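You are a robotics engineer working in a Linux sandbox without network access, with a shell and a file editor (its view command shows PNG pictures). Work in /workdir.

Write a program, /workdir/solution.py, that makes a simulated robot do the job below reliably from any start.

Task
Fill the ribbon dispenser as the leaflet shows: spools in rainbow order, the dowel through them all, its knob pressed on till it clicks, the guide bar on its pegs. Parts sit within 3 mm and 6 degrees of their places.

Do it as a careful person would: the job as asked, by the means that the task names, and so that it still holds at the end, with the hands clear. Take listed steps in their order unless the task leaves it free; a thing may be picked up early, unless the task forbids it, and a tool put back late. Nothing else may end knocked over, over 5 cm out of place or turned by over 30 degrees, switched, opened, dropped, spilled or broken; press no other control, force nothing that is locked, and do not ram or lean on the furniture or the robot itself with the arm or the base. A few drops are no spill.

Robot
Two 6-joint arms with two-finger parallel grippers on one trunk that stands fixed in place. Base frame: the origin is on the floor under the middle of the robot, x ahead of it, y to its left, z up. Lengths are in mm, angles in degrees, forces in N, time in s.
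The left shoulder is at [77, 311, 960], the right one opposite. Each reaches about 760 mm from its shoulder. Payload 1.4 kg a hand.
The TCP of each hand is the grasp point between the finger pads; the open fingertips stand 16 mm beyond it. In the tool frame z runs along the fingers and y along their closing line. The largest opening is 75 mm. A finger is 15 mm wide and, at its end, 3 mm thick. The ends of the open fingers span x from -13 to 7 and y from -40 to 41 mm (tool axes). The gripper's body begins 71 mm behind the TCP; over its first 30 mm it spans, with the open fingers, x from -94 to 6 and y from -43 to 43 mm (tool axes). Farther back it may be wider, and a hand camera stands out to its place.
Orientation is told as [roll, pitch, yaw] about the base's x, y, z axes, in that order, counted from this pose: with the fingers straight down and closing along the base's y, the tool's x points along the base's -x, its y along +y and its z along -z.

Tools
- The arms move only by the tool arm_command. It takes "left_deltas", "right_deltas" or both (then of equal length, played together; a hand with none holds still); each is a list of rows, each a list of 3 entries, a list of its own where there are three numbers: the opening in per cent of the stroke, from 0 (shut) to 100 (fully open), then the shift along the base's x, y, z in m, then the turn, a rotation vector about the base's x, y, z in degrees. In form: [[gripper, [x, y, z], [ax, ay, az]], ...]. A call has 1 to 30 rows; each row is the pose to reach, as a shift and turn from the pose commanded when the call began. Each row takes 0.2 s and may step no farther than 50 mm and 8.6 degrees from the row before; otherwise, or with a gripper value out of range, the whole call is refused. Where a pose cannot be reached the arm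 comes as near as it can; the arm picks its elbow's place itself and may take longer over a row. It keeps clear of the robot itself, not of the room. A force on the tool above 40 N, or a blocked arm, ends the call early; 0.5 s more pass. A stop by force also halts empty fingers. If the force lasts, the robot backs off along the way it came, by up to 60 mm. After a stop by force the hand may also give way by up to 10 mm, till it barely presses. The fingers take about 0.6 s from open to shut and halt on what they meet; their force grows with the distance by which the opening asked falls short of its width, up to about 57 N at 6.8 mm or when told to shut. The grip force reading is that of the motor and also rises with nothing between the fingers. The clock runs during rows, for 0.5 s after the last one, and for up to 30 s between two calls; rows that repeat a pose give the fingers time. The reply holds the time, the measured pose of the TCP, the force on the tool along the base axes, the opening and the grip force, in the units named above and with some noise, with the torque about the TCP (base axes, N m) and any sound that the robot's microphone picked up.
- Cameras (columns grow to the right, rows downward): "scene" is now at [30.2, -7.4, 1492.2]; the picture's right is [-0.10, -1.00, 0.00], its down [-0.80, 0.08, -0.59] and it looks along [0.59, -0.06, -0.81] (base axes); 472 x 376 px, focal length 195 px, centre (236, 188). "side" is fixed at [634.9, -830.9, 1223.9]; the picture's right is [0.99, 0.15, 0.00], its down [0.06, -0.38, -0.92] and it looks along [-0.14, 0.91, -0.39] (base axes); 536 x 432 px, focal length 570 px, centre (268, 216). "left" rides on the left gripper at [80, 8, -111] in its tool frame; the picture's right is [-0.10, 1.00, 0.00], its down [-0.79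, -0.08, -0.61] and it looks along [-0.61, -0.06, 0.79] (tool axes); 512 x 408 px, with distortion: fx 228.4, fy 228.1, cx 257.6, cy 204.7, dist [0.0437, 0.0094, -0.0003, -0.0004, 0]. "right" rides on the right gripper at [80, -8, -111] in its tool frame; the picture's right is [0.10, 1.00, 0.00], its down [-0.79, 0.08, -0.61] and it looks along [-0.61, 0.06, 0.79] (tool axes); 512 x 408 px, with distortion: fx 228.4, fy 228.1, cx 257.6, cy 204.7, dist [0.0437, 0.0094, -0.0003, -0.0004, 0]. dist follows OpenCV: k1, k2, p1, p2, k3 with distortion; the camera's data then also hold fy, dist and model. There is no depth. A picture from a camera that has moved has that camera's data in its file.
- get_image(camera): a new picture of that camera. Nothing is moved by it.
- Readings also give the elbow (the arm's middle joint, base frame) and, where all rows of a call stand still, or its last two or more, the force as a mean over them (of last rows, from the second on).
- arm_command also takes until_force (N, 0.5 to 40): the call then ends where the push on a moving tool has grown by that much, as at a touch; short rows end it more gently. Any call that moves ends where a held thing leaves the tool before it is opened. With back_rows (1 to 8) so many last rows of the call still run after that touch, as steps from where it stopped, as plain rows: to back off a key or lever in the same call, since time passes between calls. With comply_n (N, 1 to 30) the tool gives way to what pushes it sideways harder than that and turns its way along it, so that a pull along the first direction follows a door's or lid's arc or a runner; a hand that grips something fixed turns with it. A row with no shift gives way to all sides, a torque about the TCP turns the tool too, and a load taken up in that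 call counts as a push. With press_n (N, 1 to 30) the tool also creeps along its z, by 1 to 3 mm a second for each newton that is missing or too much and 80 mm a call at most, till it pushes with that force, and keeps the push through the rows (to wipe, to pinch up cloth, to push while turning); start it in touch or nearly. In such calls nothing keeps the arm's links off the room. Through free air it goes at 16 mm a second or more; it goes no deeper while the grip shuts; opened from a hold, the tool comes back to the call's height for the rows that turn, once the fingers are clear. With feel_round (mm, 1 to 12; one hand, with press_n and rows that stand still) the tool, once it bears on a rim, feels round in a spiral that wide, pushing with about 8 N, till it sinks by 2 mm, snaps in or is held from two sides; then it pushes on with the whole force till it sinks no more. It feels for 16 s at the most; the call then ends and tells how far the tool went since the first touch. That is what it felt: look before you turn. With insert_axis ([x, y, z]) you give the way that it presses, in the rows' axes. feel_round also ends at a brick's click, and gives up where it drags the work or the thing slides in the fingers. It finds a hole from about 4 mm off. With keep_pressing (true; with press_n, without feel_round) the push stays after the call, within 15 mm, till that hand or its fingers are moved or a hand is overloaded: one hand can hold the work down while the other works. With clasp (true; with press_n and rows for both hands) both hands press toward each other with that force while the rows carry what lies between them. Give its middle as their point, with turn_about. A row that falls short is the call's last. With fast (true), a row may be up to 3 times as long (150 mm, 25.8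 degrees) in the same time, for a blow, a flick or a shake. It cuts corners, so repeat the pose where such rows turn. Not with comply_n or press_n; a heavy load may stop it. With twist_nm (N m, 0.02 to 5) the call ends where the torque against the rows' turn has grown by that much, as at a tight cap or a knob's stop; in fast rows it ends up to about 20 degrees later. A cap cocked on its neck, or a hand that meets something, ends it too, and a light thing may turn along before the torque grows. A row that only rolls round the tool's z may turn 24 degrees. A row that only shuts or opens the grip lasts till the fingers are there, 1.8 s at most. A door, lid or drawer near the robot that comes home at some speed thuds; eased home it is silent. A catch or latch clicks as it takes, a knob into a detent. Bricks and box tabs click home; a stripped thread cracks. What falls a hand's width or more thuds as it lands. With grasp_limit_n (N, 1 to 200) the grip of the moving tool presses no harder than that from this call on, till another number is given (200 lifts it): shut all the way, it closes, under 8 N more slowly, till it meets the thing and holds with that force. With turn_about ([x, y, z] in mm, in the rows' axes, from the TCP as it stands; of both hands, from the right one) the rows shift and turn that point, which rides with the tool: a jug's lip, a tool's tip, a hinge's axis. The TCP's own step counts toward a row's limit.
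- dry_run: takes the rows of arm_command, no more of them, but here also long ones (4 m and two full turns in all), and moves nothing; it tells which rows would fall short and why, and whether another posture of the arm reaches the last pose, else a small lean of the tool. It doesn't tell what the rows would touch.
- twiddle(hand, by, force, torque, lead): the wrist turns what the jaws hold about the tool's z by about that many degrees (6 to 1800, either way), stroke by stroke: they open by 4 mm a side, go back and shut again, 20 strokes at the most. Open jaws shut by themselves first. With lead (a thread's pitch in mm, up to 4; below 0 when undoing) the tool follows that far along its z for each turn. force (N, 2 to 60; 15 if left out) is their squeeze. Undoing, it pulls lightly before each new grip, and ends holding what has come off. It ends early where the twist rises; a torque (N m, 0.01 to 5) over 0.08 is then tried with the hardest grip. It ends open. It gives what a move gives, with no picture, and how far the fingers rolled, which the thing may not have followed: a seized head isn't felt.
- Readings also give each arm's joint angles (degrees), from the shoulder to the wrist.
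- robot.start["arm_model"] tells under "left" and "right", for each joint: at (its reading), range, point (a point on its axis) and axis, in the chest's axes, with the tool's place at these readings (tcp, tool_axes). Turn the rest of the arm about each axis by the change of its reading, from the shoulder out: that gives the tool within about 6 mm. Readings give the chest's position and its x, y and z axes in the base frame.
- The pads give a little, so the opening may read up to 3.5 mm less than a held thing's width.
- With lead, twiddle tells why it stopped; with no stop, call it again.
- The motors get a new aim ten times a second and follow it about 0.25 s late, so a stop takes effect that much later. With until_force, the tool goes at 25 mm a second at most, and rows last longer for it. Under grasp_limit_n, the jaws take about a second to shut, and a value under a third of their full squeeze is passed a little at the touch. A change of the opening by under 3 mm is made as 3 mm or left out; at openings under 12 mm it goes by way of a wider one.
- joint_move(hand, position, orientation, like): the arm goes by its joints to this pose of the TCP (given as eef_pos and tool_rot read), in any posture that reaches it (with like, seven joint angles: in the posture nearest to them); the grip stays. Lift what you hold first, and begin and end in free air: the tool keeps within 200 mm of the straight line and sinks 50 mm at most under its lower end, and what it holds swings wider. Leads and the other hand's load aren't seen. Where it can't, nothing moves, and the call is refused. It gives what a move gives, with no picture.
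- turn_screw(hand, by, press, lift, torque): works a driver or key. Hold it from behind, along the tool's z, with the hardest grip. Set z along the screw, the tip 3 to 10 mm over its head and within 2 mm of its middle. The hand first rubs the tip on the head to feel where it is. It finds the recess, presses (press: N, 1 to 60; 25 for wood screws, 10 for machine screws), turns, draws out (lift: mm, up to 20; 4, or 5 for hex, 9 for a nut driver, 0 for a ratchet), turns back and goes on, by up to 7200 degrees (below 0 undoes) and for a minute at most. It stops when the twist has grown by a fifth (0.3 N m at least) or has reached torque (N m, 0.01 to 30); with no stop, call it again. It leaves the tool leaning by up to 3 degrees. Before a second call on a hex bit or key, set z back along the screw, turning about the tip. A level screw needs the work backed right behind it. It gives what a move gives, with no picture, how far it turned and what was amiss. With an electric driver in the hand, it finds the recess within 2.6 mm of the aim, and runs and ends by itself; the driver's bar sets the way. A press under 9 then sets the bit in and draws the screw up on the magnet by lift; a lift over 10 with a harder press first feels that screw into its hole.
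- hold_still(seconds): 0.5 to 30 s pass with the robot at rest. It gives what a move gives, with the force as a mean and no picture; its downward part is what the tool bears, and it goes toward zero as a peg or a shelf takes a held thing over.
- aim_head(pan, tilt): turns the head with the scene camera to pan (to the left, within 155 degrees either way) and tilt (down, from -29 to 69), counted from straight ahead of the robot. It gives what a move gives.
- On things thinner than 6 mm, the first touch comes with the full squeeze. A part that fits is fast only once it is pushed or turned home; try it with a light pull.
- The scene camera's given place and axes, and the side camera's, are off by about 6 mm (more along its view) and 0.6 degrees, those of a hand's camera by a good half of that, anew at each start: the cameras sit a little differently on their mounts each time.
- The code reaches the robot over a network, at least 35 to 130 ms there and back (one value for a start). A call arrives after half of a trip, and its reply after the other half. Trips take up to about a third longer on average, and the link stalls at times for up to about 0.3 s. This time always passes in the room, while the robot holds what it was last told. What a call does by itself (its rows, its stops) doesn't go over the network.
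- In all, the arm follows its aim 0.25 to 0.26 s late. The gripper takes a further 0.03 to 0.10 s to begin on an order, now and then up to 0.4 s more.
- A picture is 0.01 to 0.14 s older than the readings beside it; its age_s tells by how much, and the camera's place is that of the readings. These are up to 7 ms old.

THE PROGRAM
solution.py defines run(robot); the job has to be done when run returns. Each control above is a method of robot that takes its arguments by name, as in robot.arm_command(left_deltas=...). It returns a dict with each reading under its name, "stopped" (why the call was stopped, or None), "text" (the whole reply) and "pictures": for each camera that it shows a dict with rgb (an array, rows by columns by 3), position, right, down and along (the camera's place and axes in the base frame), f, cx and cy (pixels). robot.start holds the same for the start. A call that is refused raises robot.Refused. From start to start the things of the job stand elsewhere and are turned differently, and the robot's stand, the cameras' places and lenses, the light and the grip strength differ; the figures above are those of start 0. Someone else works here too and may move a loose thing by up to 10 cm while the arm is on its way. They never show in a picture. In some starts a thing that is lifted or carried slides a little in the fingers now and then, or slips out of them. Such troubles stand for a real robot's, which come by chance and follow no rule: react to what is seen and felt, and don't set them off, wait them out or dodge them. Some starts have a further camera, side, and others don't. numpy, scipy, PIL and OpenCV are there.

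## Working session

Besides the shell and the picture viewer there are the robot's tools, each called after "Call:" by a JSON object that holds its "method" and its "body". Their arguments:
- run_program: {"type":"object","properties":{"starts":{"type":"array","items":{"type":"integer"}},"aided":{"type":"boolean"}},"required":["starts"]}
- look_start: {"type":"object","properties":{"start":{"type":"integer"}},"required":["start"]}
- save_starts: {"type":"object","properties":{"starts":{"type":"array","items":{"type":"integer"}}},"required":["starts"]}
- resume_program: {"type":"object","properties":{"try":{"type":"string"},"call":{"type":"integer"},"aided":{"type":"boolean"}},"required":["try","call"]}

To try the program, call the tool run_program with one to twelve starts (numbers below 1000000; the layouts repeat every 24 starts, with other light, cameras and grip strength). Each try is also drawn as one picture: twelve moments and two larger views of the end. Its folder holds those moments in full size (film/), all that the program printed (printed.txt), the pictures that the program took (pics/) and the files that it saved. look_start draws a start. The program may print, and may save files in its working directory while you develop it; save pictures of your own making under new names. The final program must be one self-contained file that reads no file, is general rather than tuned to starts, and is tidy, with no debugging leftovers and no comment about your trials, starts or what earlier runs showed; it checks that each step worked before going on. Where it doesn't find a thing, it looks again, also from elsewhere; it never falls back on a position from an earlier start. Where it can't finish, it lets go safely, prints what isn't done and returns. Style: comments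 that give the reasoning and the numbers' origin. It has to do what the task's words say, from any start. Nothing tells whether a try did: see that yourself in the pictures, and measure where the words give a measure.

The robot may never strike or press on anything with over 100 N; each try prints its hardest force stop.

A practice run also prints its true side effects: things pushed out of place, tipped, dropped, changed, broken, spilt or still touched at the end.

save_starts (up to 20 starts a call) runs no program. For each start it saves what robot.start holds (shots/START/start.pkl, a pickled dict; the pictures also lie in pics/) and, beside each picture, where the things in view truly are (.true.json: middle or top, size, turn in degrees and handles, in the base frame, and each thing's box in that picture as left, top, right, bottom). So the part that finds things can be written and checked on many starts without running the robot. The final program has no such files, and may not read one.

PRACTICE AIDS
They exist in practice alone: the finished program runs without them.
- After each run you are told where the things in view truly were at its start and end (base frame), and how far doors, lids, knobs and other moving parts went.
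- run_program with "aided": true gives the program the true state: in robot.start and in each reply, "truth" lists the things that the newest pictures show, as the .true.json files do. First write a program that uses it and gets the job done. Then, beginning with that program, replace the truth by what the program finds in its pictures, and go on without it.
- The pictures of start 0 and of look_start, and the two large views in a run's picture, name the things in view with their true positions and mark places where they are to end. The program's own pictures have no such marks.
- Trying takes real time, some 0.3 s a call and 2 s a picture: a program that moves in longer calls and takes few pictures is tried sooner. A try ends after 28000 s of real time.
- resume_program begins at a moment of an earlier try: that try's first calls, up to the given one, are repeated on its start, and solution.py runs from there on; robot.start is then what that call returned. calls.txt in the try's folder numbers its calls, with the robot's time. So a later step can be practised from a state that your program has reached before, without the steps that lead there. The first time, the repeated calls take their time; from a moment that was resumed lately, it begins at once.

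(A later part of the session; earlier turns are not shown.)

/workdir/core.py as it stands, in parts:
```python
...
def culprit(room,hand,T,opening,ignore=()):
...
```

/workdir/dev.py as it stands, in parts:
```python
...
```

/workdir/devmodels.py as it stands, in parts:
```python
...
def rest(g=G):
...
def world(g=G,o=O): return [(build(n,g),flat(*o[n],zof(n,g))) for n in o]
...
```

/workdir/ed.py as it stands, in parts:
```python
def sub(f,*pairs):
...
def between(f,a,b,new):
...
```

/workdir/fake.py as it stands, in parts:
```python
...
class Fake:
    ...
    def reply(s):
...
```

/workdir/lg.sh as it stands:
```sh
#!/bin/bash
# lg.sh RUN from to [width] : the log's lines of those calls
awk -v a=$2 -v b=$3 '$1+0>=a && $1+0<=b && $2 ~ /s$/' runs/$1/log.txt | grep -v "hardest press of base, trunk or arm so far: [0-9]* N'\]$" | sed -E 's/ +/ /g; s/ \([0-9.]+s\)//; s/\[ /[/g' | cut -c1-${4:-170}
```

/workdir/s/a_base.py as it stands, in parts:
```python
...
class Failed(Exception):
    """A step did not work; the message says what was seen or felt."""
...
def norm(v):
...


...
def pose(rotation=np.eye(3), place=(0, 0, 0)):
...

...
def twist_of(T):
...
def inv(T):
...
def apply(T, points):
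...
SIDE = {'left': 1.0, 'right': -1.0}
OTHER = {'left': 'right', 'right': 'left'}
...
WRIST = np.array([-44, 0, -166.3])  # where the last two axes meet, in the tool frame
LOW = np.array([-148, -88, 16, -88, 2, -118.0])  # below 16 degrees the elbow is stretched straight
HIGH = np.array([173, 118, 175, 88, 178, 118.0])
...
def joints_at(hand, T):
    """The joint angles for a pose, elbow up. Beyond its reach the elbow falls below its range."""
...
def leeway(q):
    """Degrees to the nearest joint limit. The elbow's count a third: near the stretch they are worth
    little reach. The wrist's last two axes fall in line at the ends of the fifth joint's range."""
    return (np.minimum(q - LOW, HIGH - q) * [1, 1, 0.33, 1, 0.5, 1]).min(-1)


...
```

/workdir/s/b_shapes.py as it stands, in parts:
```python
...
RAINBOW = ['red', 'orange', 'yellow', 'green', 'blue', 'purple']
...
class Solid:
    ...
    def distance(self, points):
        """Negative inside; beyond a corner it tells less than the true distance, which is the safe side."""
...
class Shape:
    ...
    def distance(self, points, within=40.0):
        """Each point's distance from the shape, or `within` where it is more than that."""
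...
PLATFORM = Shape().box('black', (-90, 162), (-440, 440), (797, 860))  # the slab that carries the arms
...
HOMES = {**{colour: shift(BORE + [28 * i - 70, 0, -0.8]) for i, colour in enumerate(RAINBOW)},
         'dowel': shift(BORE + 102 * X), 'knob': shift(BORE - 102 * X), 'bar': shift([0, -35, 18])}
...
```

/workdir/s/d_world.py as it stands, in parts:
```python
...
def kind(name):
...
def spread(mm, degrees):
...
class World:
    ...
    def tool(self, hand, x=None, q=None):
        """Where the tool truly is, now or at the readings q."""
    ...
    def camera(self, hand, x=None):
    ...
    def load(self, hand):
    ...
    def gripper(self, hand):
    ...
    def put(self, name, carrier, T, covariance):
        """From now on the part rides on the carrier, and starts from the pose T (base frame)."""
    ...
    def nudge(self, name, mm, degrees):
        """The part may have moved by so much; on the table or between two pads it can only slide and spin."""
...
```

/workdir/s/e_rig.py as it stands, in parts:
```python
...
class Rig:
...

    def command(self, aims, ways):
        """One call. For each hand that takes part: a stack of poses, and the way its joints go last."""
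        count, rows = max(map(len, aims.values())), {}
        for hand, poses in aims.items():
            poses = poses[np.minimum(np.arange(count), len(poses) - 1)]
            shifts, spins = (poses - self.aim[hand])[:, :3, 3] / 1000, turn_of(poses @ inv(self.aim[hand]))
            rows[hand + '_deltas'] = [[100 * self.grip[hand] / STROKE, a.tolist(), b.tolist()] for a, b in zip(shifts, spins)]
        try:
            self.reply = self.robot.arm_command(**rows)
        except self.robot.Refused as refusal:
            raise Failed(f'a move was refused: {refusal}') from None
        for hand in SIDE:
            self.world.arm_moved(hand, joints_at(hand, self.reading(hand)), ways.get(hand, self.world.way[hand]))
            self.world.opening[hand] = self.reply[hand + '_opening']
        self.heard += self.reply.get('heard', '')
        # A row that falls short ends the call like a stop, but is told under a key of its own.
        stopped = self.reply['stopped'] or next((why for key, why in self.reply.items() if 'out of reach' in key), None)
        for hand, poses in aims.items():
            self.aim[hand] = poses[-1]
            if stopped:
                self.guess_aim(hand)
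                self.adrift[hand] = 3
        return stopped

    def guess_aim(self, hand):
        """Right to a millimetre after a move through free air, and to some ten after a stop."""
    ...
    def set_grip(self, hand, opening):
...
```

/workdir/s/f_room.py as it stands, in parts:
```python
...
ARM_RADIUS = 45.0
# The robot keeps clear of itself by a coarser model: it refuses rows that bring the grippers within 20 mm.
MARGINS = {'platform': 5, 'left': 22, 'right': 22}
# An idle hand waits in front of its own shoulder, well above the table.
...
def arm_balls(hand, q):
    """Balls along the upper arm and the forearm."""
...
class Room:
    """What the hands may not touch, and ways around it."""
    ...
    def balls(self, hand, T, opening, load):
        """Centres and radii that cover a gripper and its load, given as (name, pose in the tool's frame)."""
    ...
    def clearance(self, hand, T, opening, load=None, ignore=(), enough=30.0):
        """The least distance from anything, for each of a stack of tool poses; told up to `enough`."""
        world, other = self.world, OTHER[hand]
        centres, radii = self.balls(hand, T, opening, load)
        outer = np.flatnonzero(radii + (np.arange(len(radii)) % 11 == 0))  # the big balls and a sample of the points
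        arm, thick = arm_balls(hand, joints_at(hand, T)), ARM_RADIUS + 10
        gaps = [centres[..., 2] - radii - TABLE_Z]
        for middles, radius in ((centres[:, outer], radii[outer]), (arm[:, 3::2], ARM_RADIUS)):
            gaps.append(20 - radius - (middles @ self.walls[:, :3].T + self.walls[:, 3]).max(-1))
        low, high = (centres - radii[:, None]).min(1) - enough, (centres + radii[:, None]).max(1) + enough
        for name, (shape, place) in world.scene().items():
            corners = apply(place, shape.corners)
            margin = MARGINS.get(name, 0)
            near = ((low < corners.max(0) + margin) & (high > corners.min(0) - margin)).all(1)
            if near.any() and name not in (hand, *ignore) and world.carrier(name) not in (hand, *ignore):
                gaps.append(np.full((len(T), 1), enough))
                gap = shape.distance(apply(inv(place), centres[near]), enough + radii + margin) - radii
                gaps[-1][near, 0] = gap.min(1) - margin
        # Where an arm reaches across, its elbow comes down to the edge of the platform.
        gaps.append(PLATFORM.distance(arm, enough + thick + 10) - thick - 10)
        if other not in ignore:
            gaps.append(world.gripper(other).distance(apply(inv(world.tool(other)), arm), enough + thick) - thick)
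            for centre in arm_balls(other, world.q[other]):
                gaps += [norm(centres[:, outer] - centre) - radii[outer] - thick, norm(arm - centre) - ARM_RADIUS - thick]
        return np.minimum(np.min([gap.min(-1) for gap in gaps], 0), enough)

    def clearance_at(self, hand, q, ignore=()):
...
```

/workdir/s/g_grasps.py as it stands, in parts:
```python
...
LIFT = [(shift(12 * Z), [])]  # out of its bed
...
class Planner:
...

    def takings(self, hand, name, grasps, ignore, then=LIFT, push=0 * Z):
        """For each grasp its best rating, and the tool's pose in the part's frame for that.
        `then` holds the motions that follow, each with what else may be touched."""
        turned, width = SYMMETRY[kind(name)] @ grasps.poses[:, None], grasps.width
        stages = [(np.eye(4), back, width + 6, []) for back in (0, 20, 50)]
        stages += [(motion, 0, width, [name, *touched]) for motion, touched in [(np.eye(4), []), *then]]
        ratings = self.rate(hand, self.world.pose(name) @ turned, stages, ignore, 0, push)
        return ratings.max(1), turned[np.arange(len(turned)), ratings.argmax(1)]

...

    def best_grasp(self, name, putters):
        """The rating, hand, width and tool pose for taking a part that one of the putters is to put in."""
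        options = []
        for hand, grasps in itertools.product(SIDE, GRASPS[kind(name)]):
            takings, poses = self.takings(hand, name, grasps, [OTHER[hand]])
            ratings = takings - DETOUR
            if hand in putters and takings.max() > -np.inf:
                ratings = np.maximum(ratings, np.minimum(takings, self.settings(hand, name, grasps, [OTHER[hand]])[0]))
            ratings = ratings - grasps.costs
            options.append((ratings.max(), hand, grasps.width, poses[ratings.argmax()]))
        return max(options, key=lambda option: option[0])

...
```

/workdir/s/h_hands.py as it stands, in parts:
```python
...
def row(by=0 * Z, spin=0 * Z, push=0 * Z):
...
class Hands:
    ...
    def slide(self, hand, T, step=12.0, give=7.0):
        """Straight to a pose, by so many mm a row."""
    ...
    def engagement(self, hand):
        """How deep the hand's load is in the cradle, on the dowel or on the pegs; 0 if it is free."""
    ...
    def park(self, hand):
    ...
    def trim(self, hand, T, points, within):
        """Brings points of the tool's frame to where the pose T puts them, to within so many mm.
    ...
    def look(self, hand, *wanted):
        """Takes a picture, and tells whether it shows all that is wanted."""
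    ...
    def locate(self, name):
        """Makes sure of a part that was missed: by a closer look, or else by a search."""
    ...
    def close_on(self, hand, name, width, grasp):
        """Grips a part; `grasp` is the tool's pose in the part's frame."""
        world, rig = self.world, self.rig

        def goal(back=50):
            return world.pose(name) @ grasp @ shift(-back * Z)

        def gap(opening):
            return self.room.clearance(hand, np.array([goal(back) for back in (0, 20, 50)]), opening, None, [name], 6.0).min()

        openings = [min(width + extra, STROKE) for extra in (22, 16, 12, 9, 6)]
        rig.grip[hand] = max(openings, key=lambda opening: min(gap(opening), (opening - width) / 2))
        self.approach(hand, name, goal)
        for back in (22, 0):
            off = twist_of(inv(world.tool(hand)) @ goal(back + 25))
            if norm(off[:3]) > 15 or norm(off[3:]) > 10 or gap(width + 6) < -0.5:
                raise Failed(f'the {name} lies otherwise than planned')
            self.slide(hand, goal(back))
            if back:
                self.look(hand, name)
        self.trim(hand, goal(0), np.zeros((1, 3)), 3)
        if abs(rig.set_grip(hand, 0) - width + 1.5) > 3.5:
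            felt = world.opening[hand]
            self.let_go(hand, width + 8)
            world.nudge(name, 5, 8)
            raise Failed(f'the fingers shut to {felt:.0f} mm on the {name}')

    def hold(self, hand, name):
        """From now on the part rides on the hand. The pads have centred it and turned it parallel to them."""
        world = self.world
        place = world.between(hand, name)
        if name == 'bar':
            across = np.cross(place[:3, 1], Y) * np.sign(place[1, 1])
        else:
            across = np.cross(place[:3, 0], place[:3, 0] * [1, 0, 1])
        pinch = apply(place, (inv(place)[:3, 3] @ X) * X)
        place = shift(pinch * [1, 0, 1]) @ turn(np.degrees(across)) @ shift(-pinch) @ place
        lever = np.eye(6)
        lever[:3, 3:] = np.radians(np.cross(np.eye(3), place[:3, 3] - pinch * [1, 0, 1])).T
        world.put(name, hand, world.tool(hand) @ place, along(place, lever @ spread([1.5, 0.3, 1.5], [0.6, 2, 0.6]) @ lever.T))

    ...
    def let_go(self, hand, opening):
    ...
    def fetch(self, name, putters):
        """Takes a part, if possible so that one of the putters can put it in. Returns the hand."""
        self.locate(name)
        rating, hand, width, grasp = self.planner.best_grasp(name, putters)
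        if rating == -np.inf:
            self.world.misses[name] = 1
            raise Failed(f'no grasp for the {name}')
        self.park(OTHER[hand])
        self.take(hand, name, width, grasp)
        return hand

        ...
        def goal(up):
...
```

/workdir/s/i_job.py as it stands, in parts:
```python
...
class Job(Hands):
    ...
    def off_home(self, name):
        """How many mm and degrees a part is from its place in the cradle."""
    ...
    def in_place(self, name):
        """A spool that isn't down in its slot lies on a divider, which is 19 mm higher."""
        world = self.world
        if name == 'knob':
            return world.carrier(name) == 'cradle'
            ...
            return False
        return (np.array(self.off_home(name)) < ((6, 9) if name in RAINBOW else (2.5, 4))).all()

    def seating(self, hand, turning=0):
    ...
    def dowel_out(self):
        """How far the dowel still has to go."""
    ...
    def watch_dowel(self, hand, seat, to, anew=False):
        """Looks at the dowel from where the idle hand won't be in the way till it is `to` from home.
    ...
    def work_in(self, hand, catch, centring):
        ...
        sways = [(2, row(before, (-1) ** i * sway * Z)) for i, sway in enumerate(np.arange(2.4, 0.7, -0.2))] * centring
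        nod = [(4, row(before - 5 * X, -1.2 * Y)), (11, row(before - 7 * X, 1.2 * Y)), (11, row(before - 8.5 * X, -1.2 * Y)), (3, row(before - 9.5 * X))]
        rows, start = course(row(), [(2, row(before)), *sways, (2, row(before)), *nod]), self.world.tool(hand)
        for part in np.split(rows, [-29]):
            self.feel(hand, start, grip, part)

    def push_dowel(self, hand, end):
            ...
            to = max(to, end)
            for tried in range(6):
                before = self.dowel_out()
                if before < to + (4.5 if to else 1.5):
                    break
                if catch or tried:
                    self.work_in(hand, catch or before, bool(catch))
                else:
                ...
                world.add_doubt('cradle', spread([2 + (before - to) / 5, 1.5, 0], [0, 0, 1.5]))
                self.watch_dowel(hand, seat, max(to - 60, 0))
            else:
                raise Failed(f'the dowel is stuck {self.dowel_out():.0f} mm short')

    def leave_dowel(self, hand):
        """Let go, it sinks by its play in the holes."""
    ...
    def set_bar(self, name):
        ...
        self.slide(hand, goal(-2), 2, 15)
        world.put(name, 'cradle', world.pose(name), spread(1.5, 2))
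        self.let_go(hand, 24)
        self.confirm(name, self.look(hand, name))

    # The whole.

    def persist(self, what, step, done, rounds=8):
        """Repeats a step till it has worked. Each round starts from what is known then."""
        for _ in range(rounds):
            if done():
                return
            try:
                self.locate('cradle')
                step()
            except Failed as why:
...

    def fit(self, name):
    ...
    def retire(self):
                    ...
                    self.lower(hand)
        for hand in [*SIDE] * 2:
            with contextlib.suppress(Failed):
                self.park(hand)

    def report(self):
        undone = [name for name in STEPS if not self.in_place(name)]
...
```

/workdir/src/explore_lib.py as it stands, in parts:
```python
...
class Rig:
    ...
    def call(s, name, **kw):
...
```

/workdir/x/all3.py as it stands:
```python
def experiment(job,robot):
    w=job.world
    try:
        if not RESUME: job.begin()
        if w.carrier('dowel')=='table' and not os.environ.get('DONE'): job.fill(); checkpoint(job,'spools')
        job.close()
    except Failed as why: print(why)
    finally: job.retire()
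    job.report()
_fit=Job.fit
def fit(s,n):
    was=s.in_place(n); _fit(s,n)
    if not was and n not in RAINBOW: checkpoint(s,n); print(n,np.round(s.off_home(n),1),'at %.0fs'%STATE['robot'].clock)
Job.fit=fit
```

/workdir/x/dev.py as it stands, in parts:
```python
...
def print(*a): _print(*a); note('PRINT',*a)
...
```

```bash
cd /workdir; for r in 8 30 18 39; do echo == $r; grep -E "hook|hang_bar|knob_out|squeeze|watch bar|snap|CHECKPOINT" runs/018_start$r/log.txt | sed -E 's/ +/ /g; s/\[ /[/g' | cut -c1-170; done
```

```text
== 8
142 321s CHECKPOINT spools
245 598s CHECKPOINT dowel
278 676s hook l knob at [-5.7 -0.5 -1.9] TRUE [-4.6 -0.4 -0.2]
281 680s knob_out 1.7 knob at [-1.6 1.3 -0.6] TRUE [-1.5 0.4 0.8]
281 680s squeeze left 20.0
282 687s REPLY ['heard: snap']
288 695s CHECKPOINT knob
336 792s watch bar out -1.0 org [-0.3 15.7] tip [0.1 15.7] sd [0.21 0.18 0.35] cradle [566. 48.] TRUE [-0.4 -0.1 16. ]
339 803s hook l bar at [-0.8 -0.3 9.7] TRUE [-0.1 -1.1 10. ]
340 807s hang_bar l bar at [-1.3 -0.1 0.5] TRUE [0.6 -0.1 1. ]
342 807s watch bar out 0.2 org [-0.3 0.8] tip [-0.4 0.7] sd [0.18 0.16 0.3 ] cradle [566.7 49.1] TRUE [0.6 -0.1 1. ]
346 816s CHECKPOINT bar
349 827s CHECKPOINT end
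== 30
113 241s CHECKPOINT spools
191 430s CHECKPOINT dowel
237 540s hook l knob at [-5.4 -1. -0.8] TRUE [-3.1 -0.1 -0.2]
240 545s knob_out 1.9 knob at [-2.1 1. -0.4] TRUE [-1.8 0.5 -0.2]
240 545s squeeze left 20.0
241 552s REPLY ['heard: snap']
247 562s CHECKPOINT knob
279 625s watch bar out -2.2 org [2.6 16.2] tip [2.4 16.5] sd [0.2 0.21 0.29] cradle [424.6 373.1] TRUE [-2.5 2.4 16. ]
282 635s hook l bar at [-0.6 1.5 4.7] TRUE [-1. 0.1 5. ]
283 639s hang_bar l bar at [-0.7 1. 2.1] TRUE [-1. 0.1 2. ]
285 639s watch bar out -0.6 org [-0.2 2. ] tip [0.1 1.9] sd [0.22 0.21 0.26] cradle [425.2 373.9] TRUE [-1. 0.1 2. ]
305 682s watch bar out -0.8 org [0.4 16.1] tip [-0.4 16.7] sd [0.21 0.24 0.32] cradle [425.1 374.9] TRUE [-0.9 -1.2 16. ]
308 692s hook l bar at [-0.7 1.7 5.2] TRUE [-0.4 0.1 5. ]
309 696s hang_bar l bar at [-0.3 1.3 2.7] TRUE [-0.4 0.1 3. ]
311 696s watch bar out -0.9 org [0.9 2.5] tip [1.2 2.6] sd [0.22 0.25 0.29] cradle [425. 375.4] TRUE [-0.4 0.1 3. ]
315 705s CHECKPOINT bar
318 717s CHECKPOINT end
== 18
126 272s CHECKPOINT spools
192 426s CHECKPOINT dowel
251 569s hook l knob at [-7.5 -0. 2. ] TRUE [-6.3 0.8 2.8]
254 574s knob_out 1.7 knob at [-1.5 0.4 0.9] TRUE [-2.1 0.5 1.8]
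254 574s squeeze left 20.0
255 581s REPLY ['heard: snap']
261 591s CHECKPOINT knob
293 656s watch bar out 0.6 org [-1.4 17.2] tip [-1.8 17. ] sd [0.22 0.27 0.29] cradle [417.1 447.9] TRUE [-1. -0.8 17. ]
296 666s hook l bar at [-0.8 0.7 7.8] TRUE [-1. -0.8 8. ]
297 671s hang_bar l bar at [0.2 0.4 5.4] TRUE [0.5 -0.3 6. ]
299 671s watch bar out -0.1 org [0.4 5.7] tip [0.2 5.8] sd [0.22 0.35 0.27] cradle [417.9 447.5] TRUE [0.5 -0.3 6. ]
303 680s CHECKPOINT bar
305 689s CHECKPOINT end
== 39
117 248s CHECKPOINT spools
188 419s CHECKPOINT dowel
220 490s hook l knob at [-8.4 -0.2 0.1] TRUE [-5.8 -1.2 0.8]
223 494s knob_out 2.5 knob at [-1.6 0.5 -0.1] TRUE [-1. 0.2 -0.2]
223 494s squeeze left 20.0
224 502s REPLY ['heard: snap']
230 510s CHECKPOINT knob
245 546s watch bar out -1.2 org [0.2 16.3] tip [0.3 16.2] sd [0.22 0.28 0.3 ] cradle [535.1 150.6] TRUE [-2.1 -0.2 17. ]
248 556s hook l bar at [-1.3 0.2 3.3] TRUE [-0.7 0. 4. ]
249 560s hang_bar l bar at [-0.7 -0.5 2.1] TRUE [-0.1 0. 2. ]
251 560s watch bar out -0.4 org [-0.4 2.3] tip [-0.5 2.6] sd [0.2 0.31 0.28] cradle [534.9 150.5] TRUE [-0.1 0. 3. ]
255 568s CHECKPOINT bar
257 576s CHECKPOINT end
```

```bash
cd /workdir; for r in 016_start2 016_start18 018_start8 018_start30 018_start18 018_start39 018_start46; do echo == $r; grep -E "work_in|watch dowel|rub|PRINT|seat_for dowel" runs/$r/log.txt | sed -E 's/ +/ /g; s/\[ /[/g; s/ org.*cradle/ cr/' | cut -c1-110 | head -24; done
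```

```text
== 016_start2
 43 108s PRINT yellow: the left hand was stopped (stopped in row 15 (left hand): the arm was blocked; the comm
120 264s seat_for dowel held [-2. 0. 5.2] axis [-0.86 0. 0.51] seat [102. 11. 37.]
126 276s watch dowel out 230.7 cr [359.7 357.3] TRUE [229.1 1.2 30.8]
129 280s watch dowel out 202.9 cr [360. 356.7] TRUE [202.2 1.8 -2.2]
131 280s watch dowel out 202.6 cr [360.4 356.1] TRUE [202.2 1.8 -2.2]
135 291s watch dowel out 194.8 cr [358.4 357. ] TRUE [196.6 -1.6 -1.2]
138 294s watch dowel out 204.0 cr [358.5 357.1] TRUE [205. -0.3 -2.2]
140 294s watch dowel out 204.3 cr [358.8 357. ] TRUE [205. -0.3 -2.2]
142 294s watch dowel out 204.4 cr [358.9 356.7] TRUE [205. -0.3 -2.2]
145 310s rub l stroke [0. -3.2 6.2] (0, 1.8, -1.8) dowel at [192.7 0.6 -1.9] TRUE [193.3 1.3 -0.2]
147 312s watch dowel out 185.0 cr [358.5 356.1] TRUE [185.6 2.6 -0.2]
150 325s watch dowel out 175.3 cr [359.5 357.2] TRUE [176.4 -0.2 -1.2]
154 335s watch dowel out 124.3 cr [358.5 359.7] TRUE [124.1 -0.6 -1.2]
157 344s watch dowel out 72.2 cr [359.2 359.2] TRUE [72.7 0.3 -1.2]
159 348s watch dowel out 30.2 cr [357.9 362.3] TRUE [29.3 1. -1.2]
162 359s watch dowel out 24.2 cr [357.9 362.9] TRUE [22.5 0.8 -1.2]
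176 394s watch dowel out 21.5 cr [356.7 364.1] TRUE [21.7 0.4 -1.2]
177 397s PRINT dowel: the left hand was stopped (row 2 (row 2: the arm would meet the other arm; short by 4.0 
179 398s watch dowel out 15.6 cr [355.4 365.2] TRUE [15.8 0.7 -0.2]
182 413s watch dowel out 7.1 cr [354.6 365.5] TRUE [7.4 -0.4 -0.2]
184 417s watch dowel out 0.0 cr [354.8 366.1] TRUE [-0.7 -0.2 -1.2]
187 422s PRINT dowel [0.5 0. ] at 422s
250 553s rub l stroke [0. -2.6 4.3] (0, 0.9, -0.9) knob at [-10.5 0. -0.4] TRUE [-10.8 0.6 -0.2]
253 563s rub l stroke [0. -2.6 4.3] (1.8, 2.7, -0.4) knob at [-9.3 -2.6 -0.2] TRUE [-7.7 1.4 -0.2]
== 016_start18
 41 132s PRINT red: the left hand was stopped (row 16 (row 16: joint 6 at its end (1 is at the shoulder); shor
 88 227s PRINT green: the left hand was held up 12 mm short
 94 236s PRINT green: the left hand was held up 9 mm short
160 356s seat_for dowel held [0.8 -0. 6.9] axis [-0.86 -0. 0.5 ] seat [102. 11. 37.]
165 364s watch dowel out 233.4 cr [413.3 458.2] TRUE [234. -1.7 33.8]
168 367s watch dowel out 208.6 cr [411.4 460.2] TRUE [207.6 -0.1 -0.2]
170 367s watch dowel out 207.9 cr [411.6 460. ] TRUE [207.6 -0.1 -0.2]
172 367s watch dowel out 207.8 cr [411.7 460.1] TRUE [207.6 -0.1 -0.2]
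177 380s watch dowel out 190.4 cr [411.9 460.6] TRUE [190.2 1.4 -0.2]
180 395s watch dowel out 176.7 cr [411.7 460.6] TRUE [176.8 1.5 -0.2]
182 399s watch dowel out 125.6 cr [412.2 460.6] TRUE [124.9 0.7 -1.2]
184 404s watch dowel out 73.7 cr [412.4 460.6] TRUE [72.6 0.8 -0.2]
191 417s PRINT dowel: the cradle was not seen where it was expected
193 427s PRINT dowel: the right hand was stopped (row 23 (row 23: the arm would meet the other arm; short by 2
219 467s watch dowel out 23.9 cr [408.3 460.5] TRUE [22. -0.5 -0.2]
222 477s watch dowel out 18.3 cr [407.1 460.1] TRUE [16.7 -0.9 -0.2]
225 491s watch dowel out 3.3 cr [406.3 459.6] TRUE [1.5 0.6 0.8]
228 497s watch dowel out 1.1 cr [405.7 459.9] TRUE [0.6 0.1 -0.2]
231 501s PRINT dowel [0.7 0. ] at 501s
245 548s PRINT knob: the left hand was held up 15 mm short
268 612s PRINT knob: the left hand was held up 7 mm short
291 671s PRINT knob: the left hand was held up 13 mm short
313 730s PRINT knob: the left hand was held up 16 mm short
332 780s PRINT knob: the left hand was held up 14 mm short
== 018_start8
 81 192s PRINT yellow: the yellow was not seen where it was expected
102 238s PRINT green: the green was not seen where it was expected
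149 338s seat_for dowel held [-5. -0. 9.7] axis [0.98 0. 0.17] seat [102. 11. 37.]
155 348s watch dowel out 228.7 cr [566.6 43.2] TRUE [232.2 -2.5 32.8]
160 358s watch dowel out 209.5 cr [566.9 42.8] TRUE [210.4 1.1 -0.2]
165 371s watch dowel out 190.7 cr [566.8 43.2] TRUE [191.3 0.4 -0.2]
167 384s work_in r dowel at [178.6 0.7 -1.5] TRUE [179.2 0.2 -0.2]
168 384s watch dowel out 179.0 cr [567.3 43.1] TRUE [179.2 0.2 -0.2]
173 398s watch dowel out 124.9 cr [567.1 43.1] TRUE [125.4 -0.2 -0.2]
176 405s watch dowel out 76.1 cr [567.8 42.4] TRUE [77.3 -0. -0.2]
179 412s watch dowel out 33.2 cr [567.7 43. ] TRUE [35.1 -0.4 -0.2]
181 421s work_in r dowel at [31.1 2.8 -4.1] TRUE [35.2 0.6 -0.2]
182 421s watch dowel out 34.1 cr [567.9 46.1] TRUE [35.2 0.6 -0.2]
184 430s work_in r dowel at [31.8 2.8 -6. ] TRUE [36. 1.2 -0.2]
185 430s watch dowel out 34.2 cr [568.1 48.7] TRUE [36. 1.2 -0.2]
187 441s work_in r dowel at [31.5 3.4 -8.3] TRUE [36.9 0.2 -1.2]
188 441s watch dowel out 35.1 cr [568.5 52.7] TRUE [36.9 0.2 -1.2]
190 451s work_in r dowel at [32. 4.3 -7.4] TRUE [36.9 0.2 -0.2]
192 453s watch dowel out 35.1 cr [570. 56.4] TRUE [36.9 0.2 -0.2]
194 463s work_in r dowel at [32.6 3.2 -9.6] TRUE [37.7 0.8 -0.2]
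195 463s watch dowel out 35.7 cr [569.4 59.8] TRUE [37.7 0.8 -0.2]
195 463s PRINT dowel: the dowel is stuck 35 mm short
198 469s watch dowel out 34.6 cr [569.6 61.1] TRUE [37.7 0.8 0.8]
200 478s work_in r dowel at [32.1 2. -5.5] TRUE [36.6 -0.1 -0.2]
== 018_start30
120 255s seat_for dowel held [-57.3 0. 38.2] axis [-0.87 0. 0.5 ] seat [102. 11. 37.]
125 262s watch dowel out 229.1 cr [423.2 358.8] TRUE [231.1 1.7 27.8]
129 270s watch dowel out 204.7 cr [423.2 358.8] TRUE [205.7 2.4 -5.2]
131 270s watch dowel out 206.9 cr [423.6 359.6] TRUE [205.7 2.4 -5.2]
133 270s watch dowel out 207.4 cr [424.4 358.8] TRUE [205.7 2.4 -5.2]
137 284s watch dowel out 190.3 cr [424.7 359.4] TRUE [188.5 -0.8 0.8]
139 298s work_in l dowel at [176.2 -0. 0.1] TRUE [174.7 0.7 0.8]
140 298s watch dowel out 176.2 cr [422.9 359.9] TRUE [174.7 0.7 0.8]
142 304s watch dowel out 124.0 cr [424.3 358.3] TRUE [123.2 0.8 -0.2]
144 309s watch dowel out 88.0 cr [424.1 358.4] TRUE [87. 1. -0.2]
160 345s watch dowel out 74.7 cr [423.8 358.5] TRUE [71.7 0.8 -1.2]
165 363s watch dowel out 25.1 cr [423.4 355.3] TRUE [22.9 -0.1 -1.2]
180 397s watch dowel out 20.5 cr [425.3 352.8] TRUE [21.6 0.4 -0.2]
182 407s work_in l dowel at [13.4 0.3 -2.7] TRUE [12.6 0.8 -0.2]
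183 407s watch dowel out 13.6 cr [424.6 352.2] TRUE [12.6 0.8 -0.2]
185 421s work_in l dowel at [3.6 -0.4 -2. ] TRUE [2.8 0.8 -0.2]
186 421s watch dowel out 2.4 cr [425.9 351.4] TRUE [2.8 0.8 -0.2]
188 424s watch dowel out -0.3 cr [425.9 351.3] TRUE [-0.4 0.5 -0.2]
191 430s PRINT dowel [1.1 0. ] at 430s
247 562s PRINT knob [0. 0.] at 562s
315 705s PRINT bar [1.2 0.6] at 705s
318 717s PRINT The dispenser is filled.
== 018_start18
133 287s seat_for dowel held [-56.5 -0. 38.7] axis [-0.86 -0. 0.5 ] seat [102. 11. 37.]
138 295s watch dowel out 234.6 cr [419.8 453.9] TRUE [234. 0.5 30.8]
141 300s watch dowel out 205.9 cr [419.8 453.8] TRUE [206.8 -0.6 -1.2]
145 308s watch dowel out 188.9 cr [420. 454.2] TRUE [189.3 1. -2.2]
147 322s work_in l dowel at [177.8 -0.8 -0.1] TRUE [178.6 0.2 -1.2]
148 322s watch dowel out 178.0 cr [420.3 453.7] TRUE [178.6 0.2 -1.2]
150 326s watch dowel out 125.7 cr [420.5 453.5] TRUE [126.3 0.2 -1.2]
152 330s watch dowel out 89.0 cr [420.3 453.3] TRUE [88.2 0.6 -1.2]
169 363s watch dowel out 72.1 cr [421.3 452.8] TRUE [69.9 -0.5 -0.2]
172 370s watch dowel out 27.8 cr [420.5 452.3] TRUE [25.9 0.9 -1.2]
174 373s watch dowel out 22.4 cr [416. 454.6] TRUE [19.6 -0.1 -0.2]
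176 382s work_in l dowel at [15.3 0.6 -3.2] TRUE [12.9 -0.1 -0.2]
177 382s watch dowel out 15.1 cr [414.5 455. ] TRUE [12.9 -0.1 -0.2]
179 395s work_in l dowel at [2.5 1.1 -2.7] TRUE [1.7 -0.2 -0.2]
180 395s watch dowel out 2.7 cr [413.1 454.1] TRUE [1.7 -0.2 -0.2]
183 401s watch dowel out 2.4 cr [411.6 454.9] TRUE [0.4 0.2 -0.2]
185 410s work_in l dowel at [-0.4 2.3 -4.2] TRUE [-0.5 -0.2 -0.2]
186 410s watch dowel out 1.5 cr [409.7 456.1] TRUE [-0.5 -0.2 -0.2]
188 421s work_in l dowel at [-2.3 2.6 -5.4] TRUE [0.4 0.2 -0.2]
189 421s watch dowel out 0.7 cr [406.7 457.3] TRUE [0.4 0.2 -0.2]
192 426s PRINT dowel [1. 0.] at 426s
261 591s PRINT knob [0. 0.] at 591s
303 680s PRINT bar [0.5 1.6] at 680s
305 689s PRINT The dispenser is filled.
== 018_start39
 77 169s PRINT green: the green was not seen where it was expected
126 270s seat_for dowel held [59.7 0. 7.8] axis [1. 0. 0.] seat [102. 11. 37.]
132 278s watch dowel out 231.3 cr [539. 140.5] TRUE [231.8 -2.1 30.8]
137 290s watch dowel out 205.3 cr [538.9 140.7] TRUE [205.4 -2.3 -2.2]
144 308s watch dowel out 188.9 cr [539.6 141.3] TRUE [189.6 -1.6 -1.2]
146 321s work_in r dowel at [179. -0.1 0.4] TRUE [181.6 -0.6 -0.2]
147 321s watch dowel out 179.2 cr [539.2 141.2] TRUE [181.6 -0.6 -0.2]
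150 331s watch dowel out 124.5 cr [538.3 141.5] TRUE [126.6 -0.5 -1.2]
152 335s watch dowel out 87.4 cr [538.6 141.8] TRUE [90.2 -0.6 -0.2]
170 370s watch dowel out 74.0 cr [538.5 141.8] TRUE [73.8 -0.8 -0.2]
175 384s watch dowel out 26.1 cr [538.1 142.5] TRUE [25. 0.9 -0.2]
177 387s watch dowel out 21.6 cr [538.4 142.8] TRUE [21.4 1.1 -1.2]
179 397s work_in r dowel at [13.7 1.5 -1.3] TRUE [14.4 0.2 -0.2]
180 397s watch dowel out 14.3 cr [538.4 143.1] TRUE [14.4 0.2 -0.2]
182 410s work_in r dowel at [4. 2.9 -1. ] TRUE [3.8 -0.6 -0.2]
183 410s watch dowel out 5.2 cr [537.9 144.3] TRUE [3.8 -0.6 -0.2]
185 414s watch dowel out 1.1 cr [538. 144.4] TRUE [-0.6 0.2 -0.2]
188 419s PRINT dowel [0.8 0. ] at 419s
230 510s PRINT knob [0. 0.] at 510s
255 568s PRINT bar [0.9 1. ] at 568s
257 576s PRINT The dispenser is filled.
== 018_start46
131 307s seat_for dowel held [-4.2 -0. 7.1] axis [0.98 0. 0.17] seat [102. 11. 37.]
136 317s watch dowel out 229.8 cr [486.5 140.5] TRUE [230.1 -3.7 31.8]
140 325s watch dowel out 206.7 cr [486.5 140.3] TRUE [207. -3.3 2.8]
142 325s watch dowel out 207.0 cr [486.6 140.3] TRUE [207. -3.3 2.8]
146 338s watch dowel out 206.1 cr [486.3 140.2] TRUE [207. -3.3 2.8]
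151 349s watch dowel out 189.5 cr [486.3 139.8] TRUE [190.8 -1.4 -1.2]
153 362s work_in r dowel at [177.6 -0.5 -0.9] TRUE [178.5 3. -1.2]
154 362s watch dowel out 177.5 cr [485.3 140.2] TRUE [178.5 3. -1.2]
157 373s watch dowel out 126.2 cr [485.2 140.3] TRUE [127.5 0.5 -1.2]
159 378s watch dowel out 75.2 cr [485.4 140.5] TRUE [76.3 1. -0.2]
160 381s PRINT dowel: the right hand was stopped (row 3 (row 3: the arm would meet the other arm; short by 3.0
161 382s PRINT dowel: the right hand was stopped (row 2 (row 2: the arm would meet the other arm; short by 5.0
162 383s PRINT dowel: the right hand was stopped (row 2 (row 2: the arm would meet the other arm; short by 5.0
163 384s PRINT dowel: the right hand was stopped (row 2 (row 2: the arm would meet the other arm; short by 4.0
164 385s PRINT dowel: the right hand was stopped (row 2 (row 2: the arm would meet the other arm; short by 5.0
165 386s PRINT dowel: the right hand was stopped (row 2 (row 2: the arm would meet the other arm; short by 5.0
166 387s PRINT dowel: the right hand was stopped (row 2 (row 2: the arm would meet the other arm; short by 5.0
167 388s PRINT dowel: the right hand was stopped (row 2 (row 2: the arm would meet the other arm; short by 4.0
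167 388s PRINT dowel: given up
173 402s PRINT Not done: dowel, knob, bar
```

```bash
cd /workdir; ./lg.sh 018_start30 284 300 220 | grep -v "viewpoint\|search"; ./lg.sh 018_start30 311 316 220; ./lg.sh 018_start18 299 304 220
```

```text
284 639s look#102 l ('bar',) red 0.67/72, ora 0.68/94, yel 0.75/56, gre 0.64/25, bar 0.86/174
285 639s look#103 r ('cradle', 'bar') cra 0.68/31, red 0.88/25, bar 0.85/167
285 639s watch bar out -0.6 org [-0.2 2. ] tip [0.1 1.9] sd [0.22 0.21 0.26] cradle [425.2 373.9] TRUE [-1. 0.1 2. ]
286 644s slide l err [-0.1 0.7 1.9] 0.3° F [-0.1 -0.6 2.2]
286 644s let_go left 24
287 645s set_grip l 24 -> 24.2
289 648s look#104 l ('bar',) red 0.81/84 !76, ora 0.71/106 !81, yel 0.83/72 !73, gre 0.73/37 !53, blu 0.69/16, bar 0.77/249
289 648s fetch bar
289 648s park right
291 656s close_on left bar 16
291 656s approach left bar
293 657s look#105 l ('bar',) red 0.77/78, ora 0.82/101, yel 0.75/69, gre 0.72/36, blu 0.79/14, bar 0.80/238 m:cradle1
294 661s slide l err [0.7 2.3 0.6] 0.4° F [-0.2 0. 0.1]
295 661s look#106 l ('bar',) red 0.70/83, ora 0.68/100, yel 0.81/67, gre 0.73/26, bar 0.85/236
296 664s slide l err [-0.7 1.3 0.4] 0.5° F [0.4 0.4 -0.5]
297 665s set_grip l 0 -> 15.2
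298 667s seat_for bar held [-4.5 -0. 11.6] axis [-1. -0. -0.01] seat [0. -35. 18.]
298 667s approach left cradle
300 668s look#107 l ('cradle',) cra 0.54/24 !29, red 0.68/84 !22, ora 0.75/96, yel 0.75/75, gre 0.74/47, blu 0.76/17, bar 0.99/172
311 696s look#112 r ('cradle', 'bar') cra 0.63/27, red 0.90/20, pur 0.58/19, bar 0.88/139, dow 0.81/26
311 696s watch bar out -0.9 org [0.9 2.5] tip [1.2 2.6] sd [0.22 0.25 0.29] cradle [425. 375.4] TRUE [-0.4 0.1 3. ]
312 701s slide l err [0.2 1.6 2.1] 0.2° F [0.5 0. 1.3]
312 701s let_go left 24
313 703s set_grip l 24 -> 24.2
315 705s look#113 l ('bar',) red 0.79/81 !19, ora 0.74/94, yel 0.78/77, gre 0.80/30, bar 0.78/245
315 705s CHECKPOINT bar
315 705s PRINT bar [1.2 0.6] at 705s
315 705s park left
316 709s park right
299 671s look#108 r ('cradle', 'bar') cra 0.87/54, red 0.88/16, pur 0.84/38, bar 0.97/146, dow 0.81/16, kno 0.83/12
299 671s watch bar out -0.1 org [0.4 5.7] tip [0.2 5.8] sd [0.22 0.35 0.27] cradle [417.9 447.5] TRUE [0.5 -0.3 6. ]
300 676s slide l err [0.1 -0.7 2.1] 0.3° F [-1. 0.4 1.6]
300 676s let_go left 24
301 677s set_grip l 24 -> 24.1
303 680s look#109 l ('bar',) cra 0.91/43, red 0.82/45, ora 0.82/51, yel 0.65/23, bar 0.91/195, kno 0.89/38
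303 680s CHECKPOINT bar
303 680s PRINT bar [0.5 1.6] at 680s
303 680s park left
304 684s park right
```

```bash
cd /workdir; export OMP_NUM_THREADS=1; python3 - <<'E'
from ed import *
sub('s/a_base.py',("LOW = np.array([-148, -88, 16, -88, 2, -118.0])  # below 16 degrees the elbow is stretched straight","LOW = np.array([-148, -88, 22, -88, 2, -118.0])  # at 14 degrees the elbow is straight, and the arm lashes about"),
 ("""    \"\"\"Degrees to the nearest joint limit. The elbow's count a third: near the stretch they are worth
    little reach.""","""    \"\"\"Degrees to the nearest joint limit. The elbow's count less: near the stretch they are worth
    little reach."""),("[1, 1, 0.33, 1, 0.5, 1]","[1, 1, 0.3, 1, 0.5, 1]"))
sub('s/e_rig.py',("""    def command(self, aims, ways):
        \"\"\"One call. For each hand that takes part: a stack of poses, and the way its joints go last.\"\"\"
""","""    def send(self, aims, ways):
        \"\"\"One call. For each hand that takes part: a stack of poses, and the way its joints go last.\"\"\"
"""),("""        # A row that falls short ends the call like a stop, but is told under a key of its own.
        stopped = self.reply['stopped'] or next((why for key, why in self.reply.items() if 'out of reach' in key), None)
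        for hand, poses in aims.items():
            self.aim[hand] = poses[-1]
            if stopped:
                self.guess_aim(hand)
                self.adrift[hand] = 3
        return stopped
""","""        self.aim.update({hand: poses[-1] for hand, poses in aims.items()})
        # A row that falls short ends the call like a stop, but is told under a key of its own.
        return self.reply['stopped'] or next((why for key, why in self.reply.items() if 'out of reach' in key), None)

    def command(self, aims, ways):
        \"\"\"Returns why the call was stopped, if it was. The arms then get a second to come to rest.\"\"\"
        stopped = self.send(aims, ways)
        if stopped:
            self.send({hand: self.aim[hand][None].repeat(5, 0) for hand in aims}, {})
            for hand in aims:
                self.guess_aim(hand)
                self.adrift[hand] = 3
        return stopped
"""))
sub('s/f_room.py',("""        arm, thick = arm_balls(hand, joints_at(hand, T)), ARM_RADIUS + 10
""","""        arm = arm_balls(hand, joints_at(hand, T))
"""),("""        gaps.append(PLATFORM.distance(arm, enough + thick + 10) - thick - 10)
        if other not in ignore:
            gaps.append(world.gripper(other).distance(apply(inv(world.tool(other)), arm), enough + thick) - thick)
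            for centre in arm_balls(other, world.q[other]):
                gaps += [norm(centres[:, outer] - centre) - radii[outer] - thick, norm(arm - centre) - ARM_RADIUS - thick]
""","""        gaps.append(PLATFORM.distance(arm, enough + ARM_BERTH) - ARM_BERTH)
        if other not in ignore:
            theirs, sizes = self.balls(other, world.tool(other), world.opening[other], None)
            gaps += [norm(arm - centre) - 2 * size - 55 for i, (centre, size) in enumerate(zip(theirs, sizes)) if size or i % 11 == 0]
            for centre in arm_balls(other, world.q[other]):
                gaps += [norm(centres[:, outer] - centre) - 2 * radii[outer] - 55, norm(arm - centre) - 2 * ARM_BERTH]
"""),("""# The robot keeps clear of itself by a coarser model: it refuses rows that bring the grippers within 20 mm.
""","""# The robot keeps clear of itself by a coarser model. It refuses rows that bring the grippers within 20 mm,
# the arms' middle lines within 130, or such a line within 55 of a finger and within 111 of a camera.
ARM_BERTH = 65.0
"""))
sub('s/g_grasps.py',("""    def takings(self, hand, name, grasps, ignore, then=LIFT, push=0 * Z):""","""    def takings(self, hand, name, grasps, ignore, then=LIFT, push=0 * Z, ease=0):"""),
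("""@ turned, stages, ignore, 0, push)""","""@ turned, stages, ignore, ease, push)"""),
("""    def best_grasp(self, name, putters):""","""    def best_grasp(self, name, putters, ease=0):"""),
("""self.takings(hand, name, grasps, [OTHER[hand]])
            ratings = takings""","""self.takings(hand, name, grasps, [OTHER[hand]], ease=ease)
            ratings = takings"""))
between('s/h_hands.py',"        for back in (22, 0):\n","    def hold(self","""        try:
            for back in (22, 0):
                off = twist_of(inv(world.tool(hand)) @ goal(back + 25))
                if norm(off[:3]) > 15 or norm(off[3:]) > 10 or gap(width + 6) < -0.5:
                    raise Failed(f'the {name} lies otherwise than planned')
                self.slide(hand, goal(back))
                if back:
                    self.look(hand, name)
            self.trim(hand, goal(0), np.zeros((1, 3)), 3)
            if abs(rig.set_grip(hand, 0) - width + 1.5) > 3.5:
                raise Failed(f'the fingers shut to {world.opening[hand]:.0f} mm on the {name}')
        except Failed:
            world.nudge(name, 5, 8)
            self.let_go(hand, rig.grip[hand] or width + 8)
            raise

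""")
sub('s/h_hands.py',("""        rating, hand, width, grasp = self.planner.best_grasp(name, putters)
        if rating == -np.inf:
            self.world.misses[name] = 1
""","""        for ease in (0, 2):
            rating, hand, width, grasp = self.planner.best_grasp(name, putters, ease)
            if rating > -np.inf:
                break
        else:
            self.world.misses[name] = 1
"""))
sub('s/i_job.py',("""        nod = [(4, row(before - 5 * X, -1.2 * Y)), (11, row(before - 7 * X, 1.2 * Y)), (11, row(before - 8.5 * X, -1.2 * Y)), (3, row(before - 9.5 * X))]
""","""        nod = [(count, row(before - by * X, tilt * Y, -0.5 * X)) for count, by, tilt in ((4, 2.5, -1.2), (11, 4, 1.2), (11, 5.5, -1.2), (3, 7, 0))]
"""),("""            for tried in range(6):
                before = self.dowel_out()
                if before < to + (4.5 if to else 1.5):
                    break
                if catch or tried:
""","""            for tried in itertools.count():
                before = self.dowel_out()
                if before < to + (4.5 if to else 1.5):
                    break
                if tried == 4:
                    if self.engagement(hand) > 120:  # a new grip is free of the twist that may jam it
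                        self.leave_dowel(hand)
                    raise Failed(f'the dowel is stuck {before:.0f} mm short')
                if catch or tried:
"""),("""                self.watch_dowel(hand, seat, max(to - 60, 0))
            else:
                raise Failed(f'the dowel is stuck {self.dowel_out():.0f} mm short')
""","""                self.watch_dowel(hand, seat, max(to - 60, 0))
"""),
("""        \"\"\"A spool that isn't down in its slot lies on a divider, which is 19 mm higher.\"\"\"
""","""        \"\"\"A spool that isn't down in its slot lies on a divider, which is 19 mm higher. A bar that isn't
        on its pegs lies 10 mm higher, or at least as far aside.\"\"\"
"""),
("""        return (np.array(self.off_home(name)) < ((6, 9) if name in RAINBOW else (2.5, 4))).all()
""","""        if name == 'bar' and (world.between('cradle', name) - HOMES[name])[2, 3] > 2.5:
            return False
        return (np.array(self.off_home(name)) < {'spool': (6, 9), 'dowel': (2.5, 4), 'bar': (5, 4)}[kind(name)]).all()
"""),
("""        world.put(name, 'cradle', world.pose(name), spread(1.5, 2))
        self.let_go(hand, 24)
""","""        world.put(name, 'cradle', world.pose(name), spread(1.5, 2))
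        world.nudge('cradle', 2, 1)
        self.let_go(hand, 24)
"""),
("""        \"\"\"Repeats a step till it has worked. Each round starts from what is known then.\"\"\"
        for _ in range(rounds):
            if done():
                return
            try:
                self.locate('cradle')
""","""        \"\"\"Repeats a step till it has worked. Each round starts from what is known then, and from
        the third on with the empty hands out of the way.\"\"\"
        for tried in range(rounds):
            if done():
                return
            if tried > 1:
                self.stand_back()
            try:
                self.locate('cradle')
"""),
("""    def persist(self, what""","""    def stand_back(self):
        for hand in [*SIDE] * 2:
            with contextlib.suppress(Failed):
                if not self.world.load(hand):
                    self.park(hand)

    def persist(self, what"""),
("""        for hand in [*SIDE] * 2:
            with contextlib.suppress(Failed):
                self.park(hand)

    def report""","""        self.stand_back()

    def report"""))
E
grep -n "thick" s/f_room.py
(T=280 python3 fake.py 18,17,23,2,4,6,7,16,20,12,0 x/all3.py > /tmp/fa.txt 2>&1 &) ; T=280 timeout 570 python3 fake.py 22,1,8,9,5,19,21,3,10,11,13,14,15 x/all3.py > /tmp/fb.txt 2>&1; cat /tmp/fa.txt /tmp/fb.txt | grep -v "at [0-9]*s$" | cut -c1-200
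```

```text
--- layout 18
The dispenser is filled.
sim 611s real 88s calls 280 wall 88
--- layout 17
The dispenser is filled.
sim 586s real 81s calls 273 wall 94
--- layout 23
The dispenser is filled.
sim 587s real 89s calls 267 wall 112
--- layout 2
The dispenser is filled.
sim 602s real 75s calls 272 wall 50
--- layout 4
The dispenser is filled.
sim 640s real 102s calls 291 wall 57
--- layout 6
The dispenser is filled.
sim 588s real 80s calls 267 wall 106
--- layout 22
dowel: the right hand has no free way
dowel: the right hand has no free way
The dispenser is filled.
sim 550s real 82s calls 244 wall 78
--- layout 1
The dispenser is filled.
sim 480s real 68s calls 215 wall 85
--- layout 8
The dispenser is filled.
sim 529s real 62s calls 238 wall 84
--- layout 9
The dispenser is filled.
sim 511s real 60s calls 231 wall 95
--- layout 5
The dispenser is filled.
sim 482s real 58s calls 217 wall 13
--- layout 19
The dispenser is filled.
sim 545s real 86s calls 240 wall -57
--- layout 21
The dispenser is filled.
sim 541s real 70s calls 241 wall 75
--- layout 3
The dispenser is filled.
sim 526s real 68s calls 235 wall 103
```

```bash
cd /workdir; ./lg.sh 018_start8 76 84 220 | grep -v "viewpoint\|search"; ./lg.sh 018_start8 98 105 220 | grep -v "viewpoint\|search"; ./lg.sh 018_start39 73 80 220 | grep -v "viewpoint\|search"
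```

```text
 76 185s look#28 l ('cradle', 'yellow') cra 0.96/117 !17, red 0.53/30, ora 0.56/50, gre 0.56/32, bar 0.55/128 MISS yellow
 77 187s slide l err [-0.7 -0.3 -0.2] 0.1° F [3.8 -0.8 -0.2]
 78 189s slide l err [-0. 0.8 -0.6] 0.2° F [3.2 0. 0.4]
 78 189s let_go left 60.0
 79 190s set_grip l 60.0 -> 59.8
 81 192s look#29 l ('yellow',) cra 0.75/185, ora 0.59/34, gre 0.58/64, pur 0.67/21, bar 0.54/135, dow 0.61/18 MISS yellow
 81 192s PRINT yellow: the yellow was not seen where it was expected
 81 192s inspect yellow
 83 198s look#30 l ('yellow',) cra 0.78/225, ora 0.91/23, yel 0.59/110, gre 0.62/24, pur 0.76/21, bar 0.98/178 !17, dow 0.78/128
 83 198s fetch green
 83 198s park left
 98 233s slide r err [0.6 0.6 0.4] 0.4° F [-1.3 -0.3 -0.5]
 99 235s slide r err [0.9 0.7 -0.6] 0.3° F [1.6 0. 1.2]
 99 235s let_go right 59.8
100 236s set_grip r 59.8 -> 59.8
102 238s look#35 r ('green',) cra 0.73/109, blu 0.77/35, bar 0.87/135, kno 0.92/13 MISS green
102 238s PRINT green: the green was not seen where it was expected
102 238s inspect green
104 243s look#36 r ('green',) cra 0.97/147, red 0.97/35, ora 0.89/62, yel 0.89/80, gre 0.78/109, blu 0.98/106, bar 0.99/142
104 243s fetch blue
104 243s park right
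 73 164s slide l err [-2. 0.2 -2.1] 0.4° F [1.1 -0.2 0.1]
 74 165s slide l err [-0.7 0.7 0.4] 0.1° F [-1.1 -0.4 0.3]
 74 165s let_go left 59.3
 75 166s set_grip l 59.3 -> 59.3
 77 169s look#26 l ('green',) cra 0.83/147, pur 0.67/42, bar 0.58/112 MISS green
 77 169s PRINT green: the green was not seen where it was expected
 77 169s inspect green
 79 174s look#27 l ('green',) cra 0.92/221, ora 0.81/26, yel 0.99/71, gre 0.95/93, pur 0.77/39, bar 0.99/190, dow 0.84/77
 79 174s fetch blue
 79 174s park right
 79 174s close_on left blue 54
 79 174s approach left blue
```

```bash
cd /workdir; export OMP_NUM_THREADS=1; grep -B12 -A3 "no free way" /tmp/fake22.txt | cut -c1-170 | head -40; T=280 timeout 500 python3 fake.py 10,11,13,14,15 x/all3.py > /tmp/fb.txt 2>&1; cat /tmp/fa.txt /tmp/fb.txt | grep -v "at [0-9]*s$" | cut -c1-200 | tail -32
```

```text
The dispenser is filled.
sim 588s real 80s calls 267 wall 106
--- layout 7
The dispenser is filled.
sim 517s real 67s calls 232 wall 154
--- layout 16
The dispenser is filled.
sim 635s real 96s calls 291 wall 108
--- layout 20
The dispenser is filled.
sim 466s real 65s calls 213 wall 72
--- layout 12
The dispenser is filled.
sim 501s real 59s calls 222 wall 79
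--- layout 0
The dispenser is filled.
sim 537s real 66s calls 238 wall 76
--- layout 10
The dispenser is filled.
sim 511s real 57s calls 232 wall 90
--- layout 11
The dispenser is filled.
sim 540s real 74s calls 240 wall 10
--- layout 13
The dispenser is filled.
sim 523s real 69s calls 235 wall 76
--- layout 14
The dispenser is filled.
sim 487s real 66s calls 221 wall 87
--- layout 15
The dispenser is filled.
sim 529s real 84s calls 241 wall 79
```

```bash
cd /workdir; export OMP_NUM_THREADS=1; ls -la /tmp/fake22.txt; cat > /tmp/dbg.py <<'E'
_route=Room.route
def route(s,hand,goal):
    try: return _route(s,hand,goal)
    except Failed:
        w=s.world; print('FAIL',hand,w.load(hand),'q',w.q[hand].round(0),'goal',goal.round(0),'other',w.q[OTHER[hand]].round(0),'ends',s.clearance_at(hand,np.array([w.q[hand],goal])))
        print(culprit(s,hand,w.tool(hand,q=goal),w.opening[hand]),'|',[l for l in traceback.format_stack()[-6:-1] for l in [l.split('\n')[1].strip()[:60]]]); raise
Room.route=route
def experiment(job,robot):
    job.fit('dowel')
E
DONE=6 python3 fake.py 22 /tmp/dbg.py;  grep -B10 FAIL /tmp/fake22.txt | cut -c1-150
```

```text
-rw-r--r-- 1 agent agent 13197 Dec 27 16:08 /tmp/fake22.txt
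--- layout 22
sim 153s real 20s calls 64 wall 203
```

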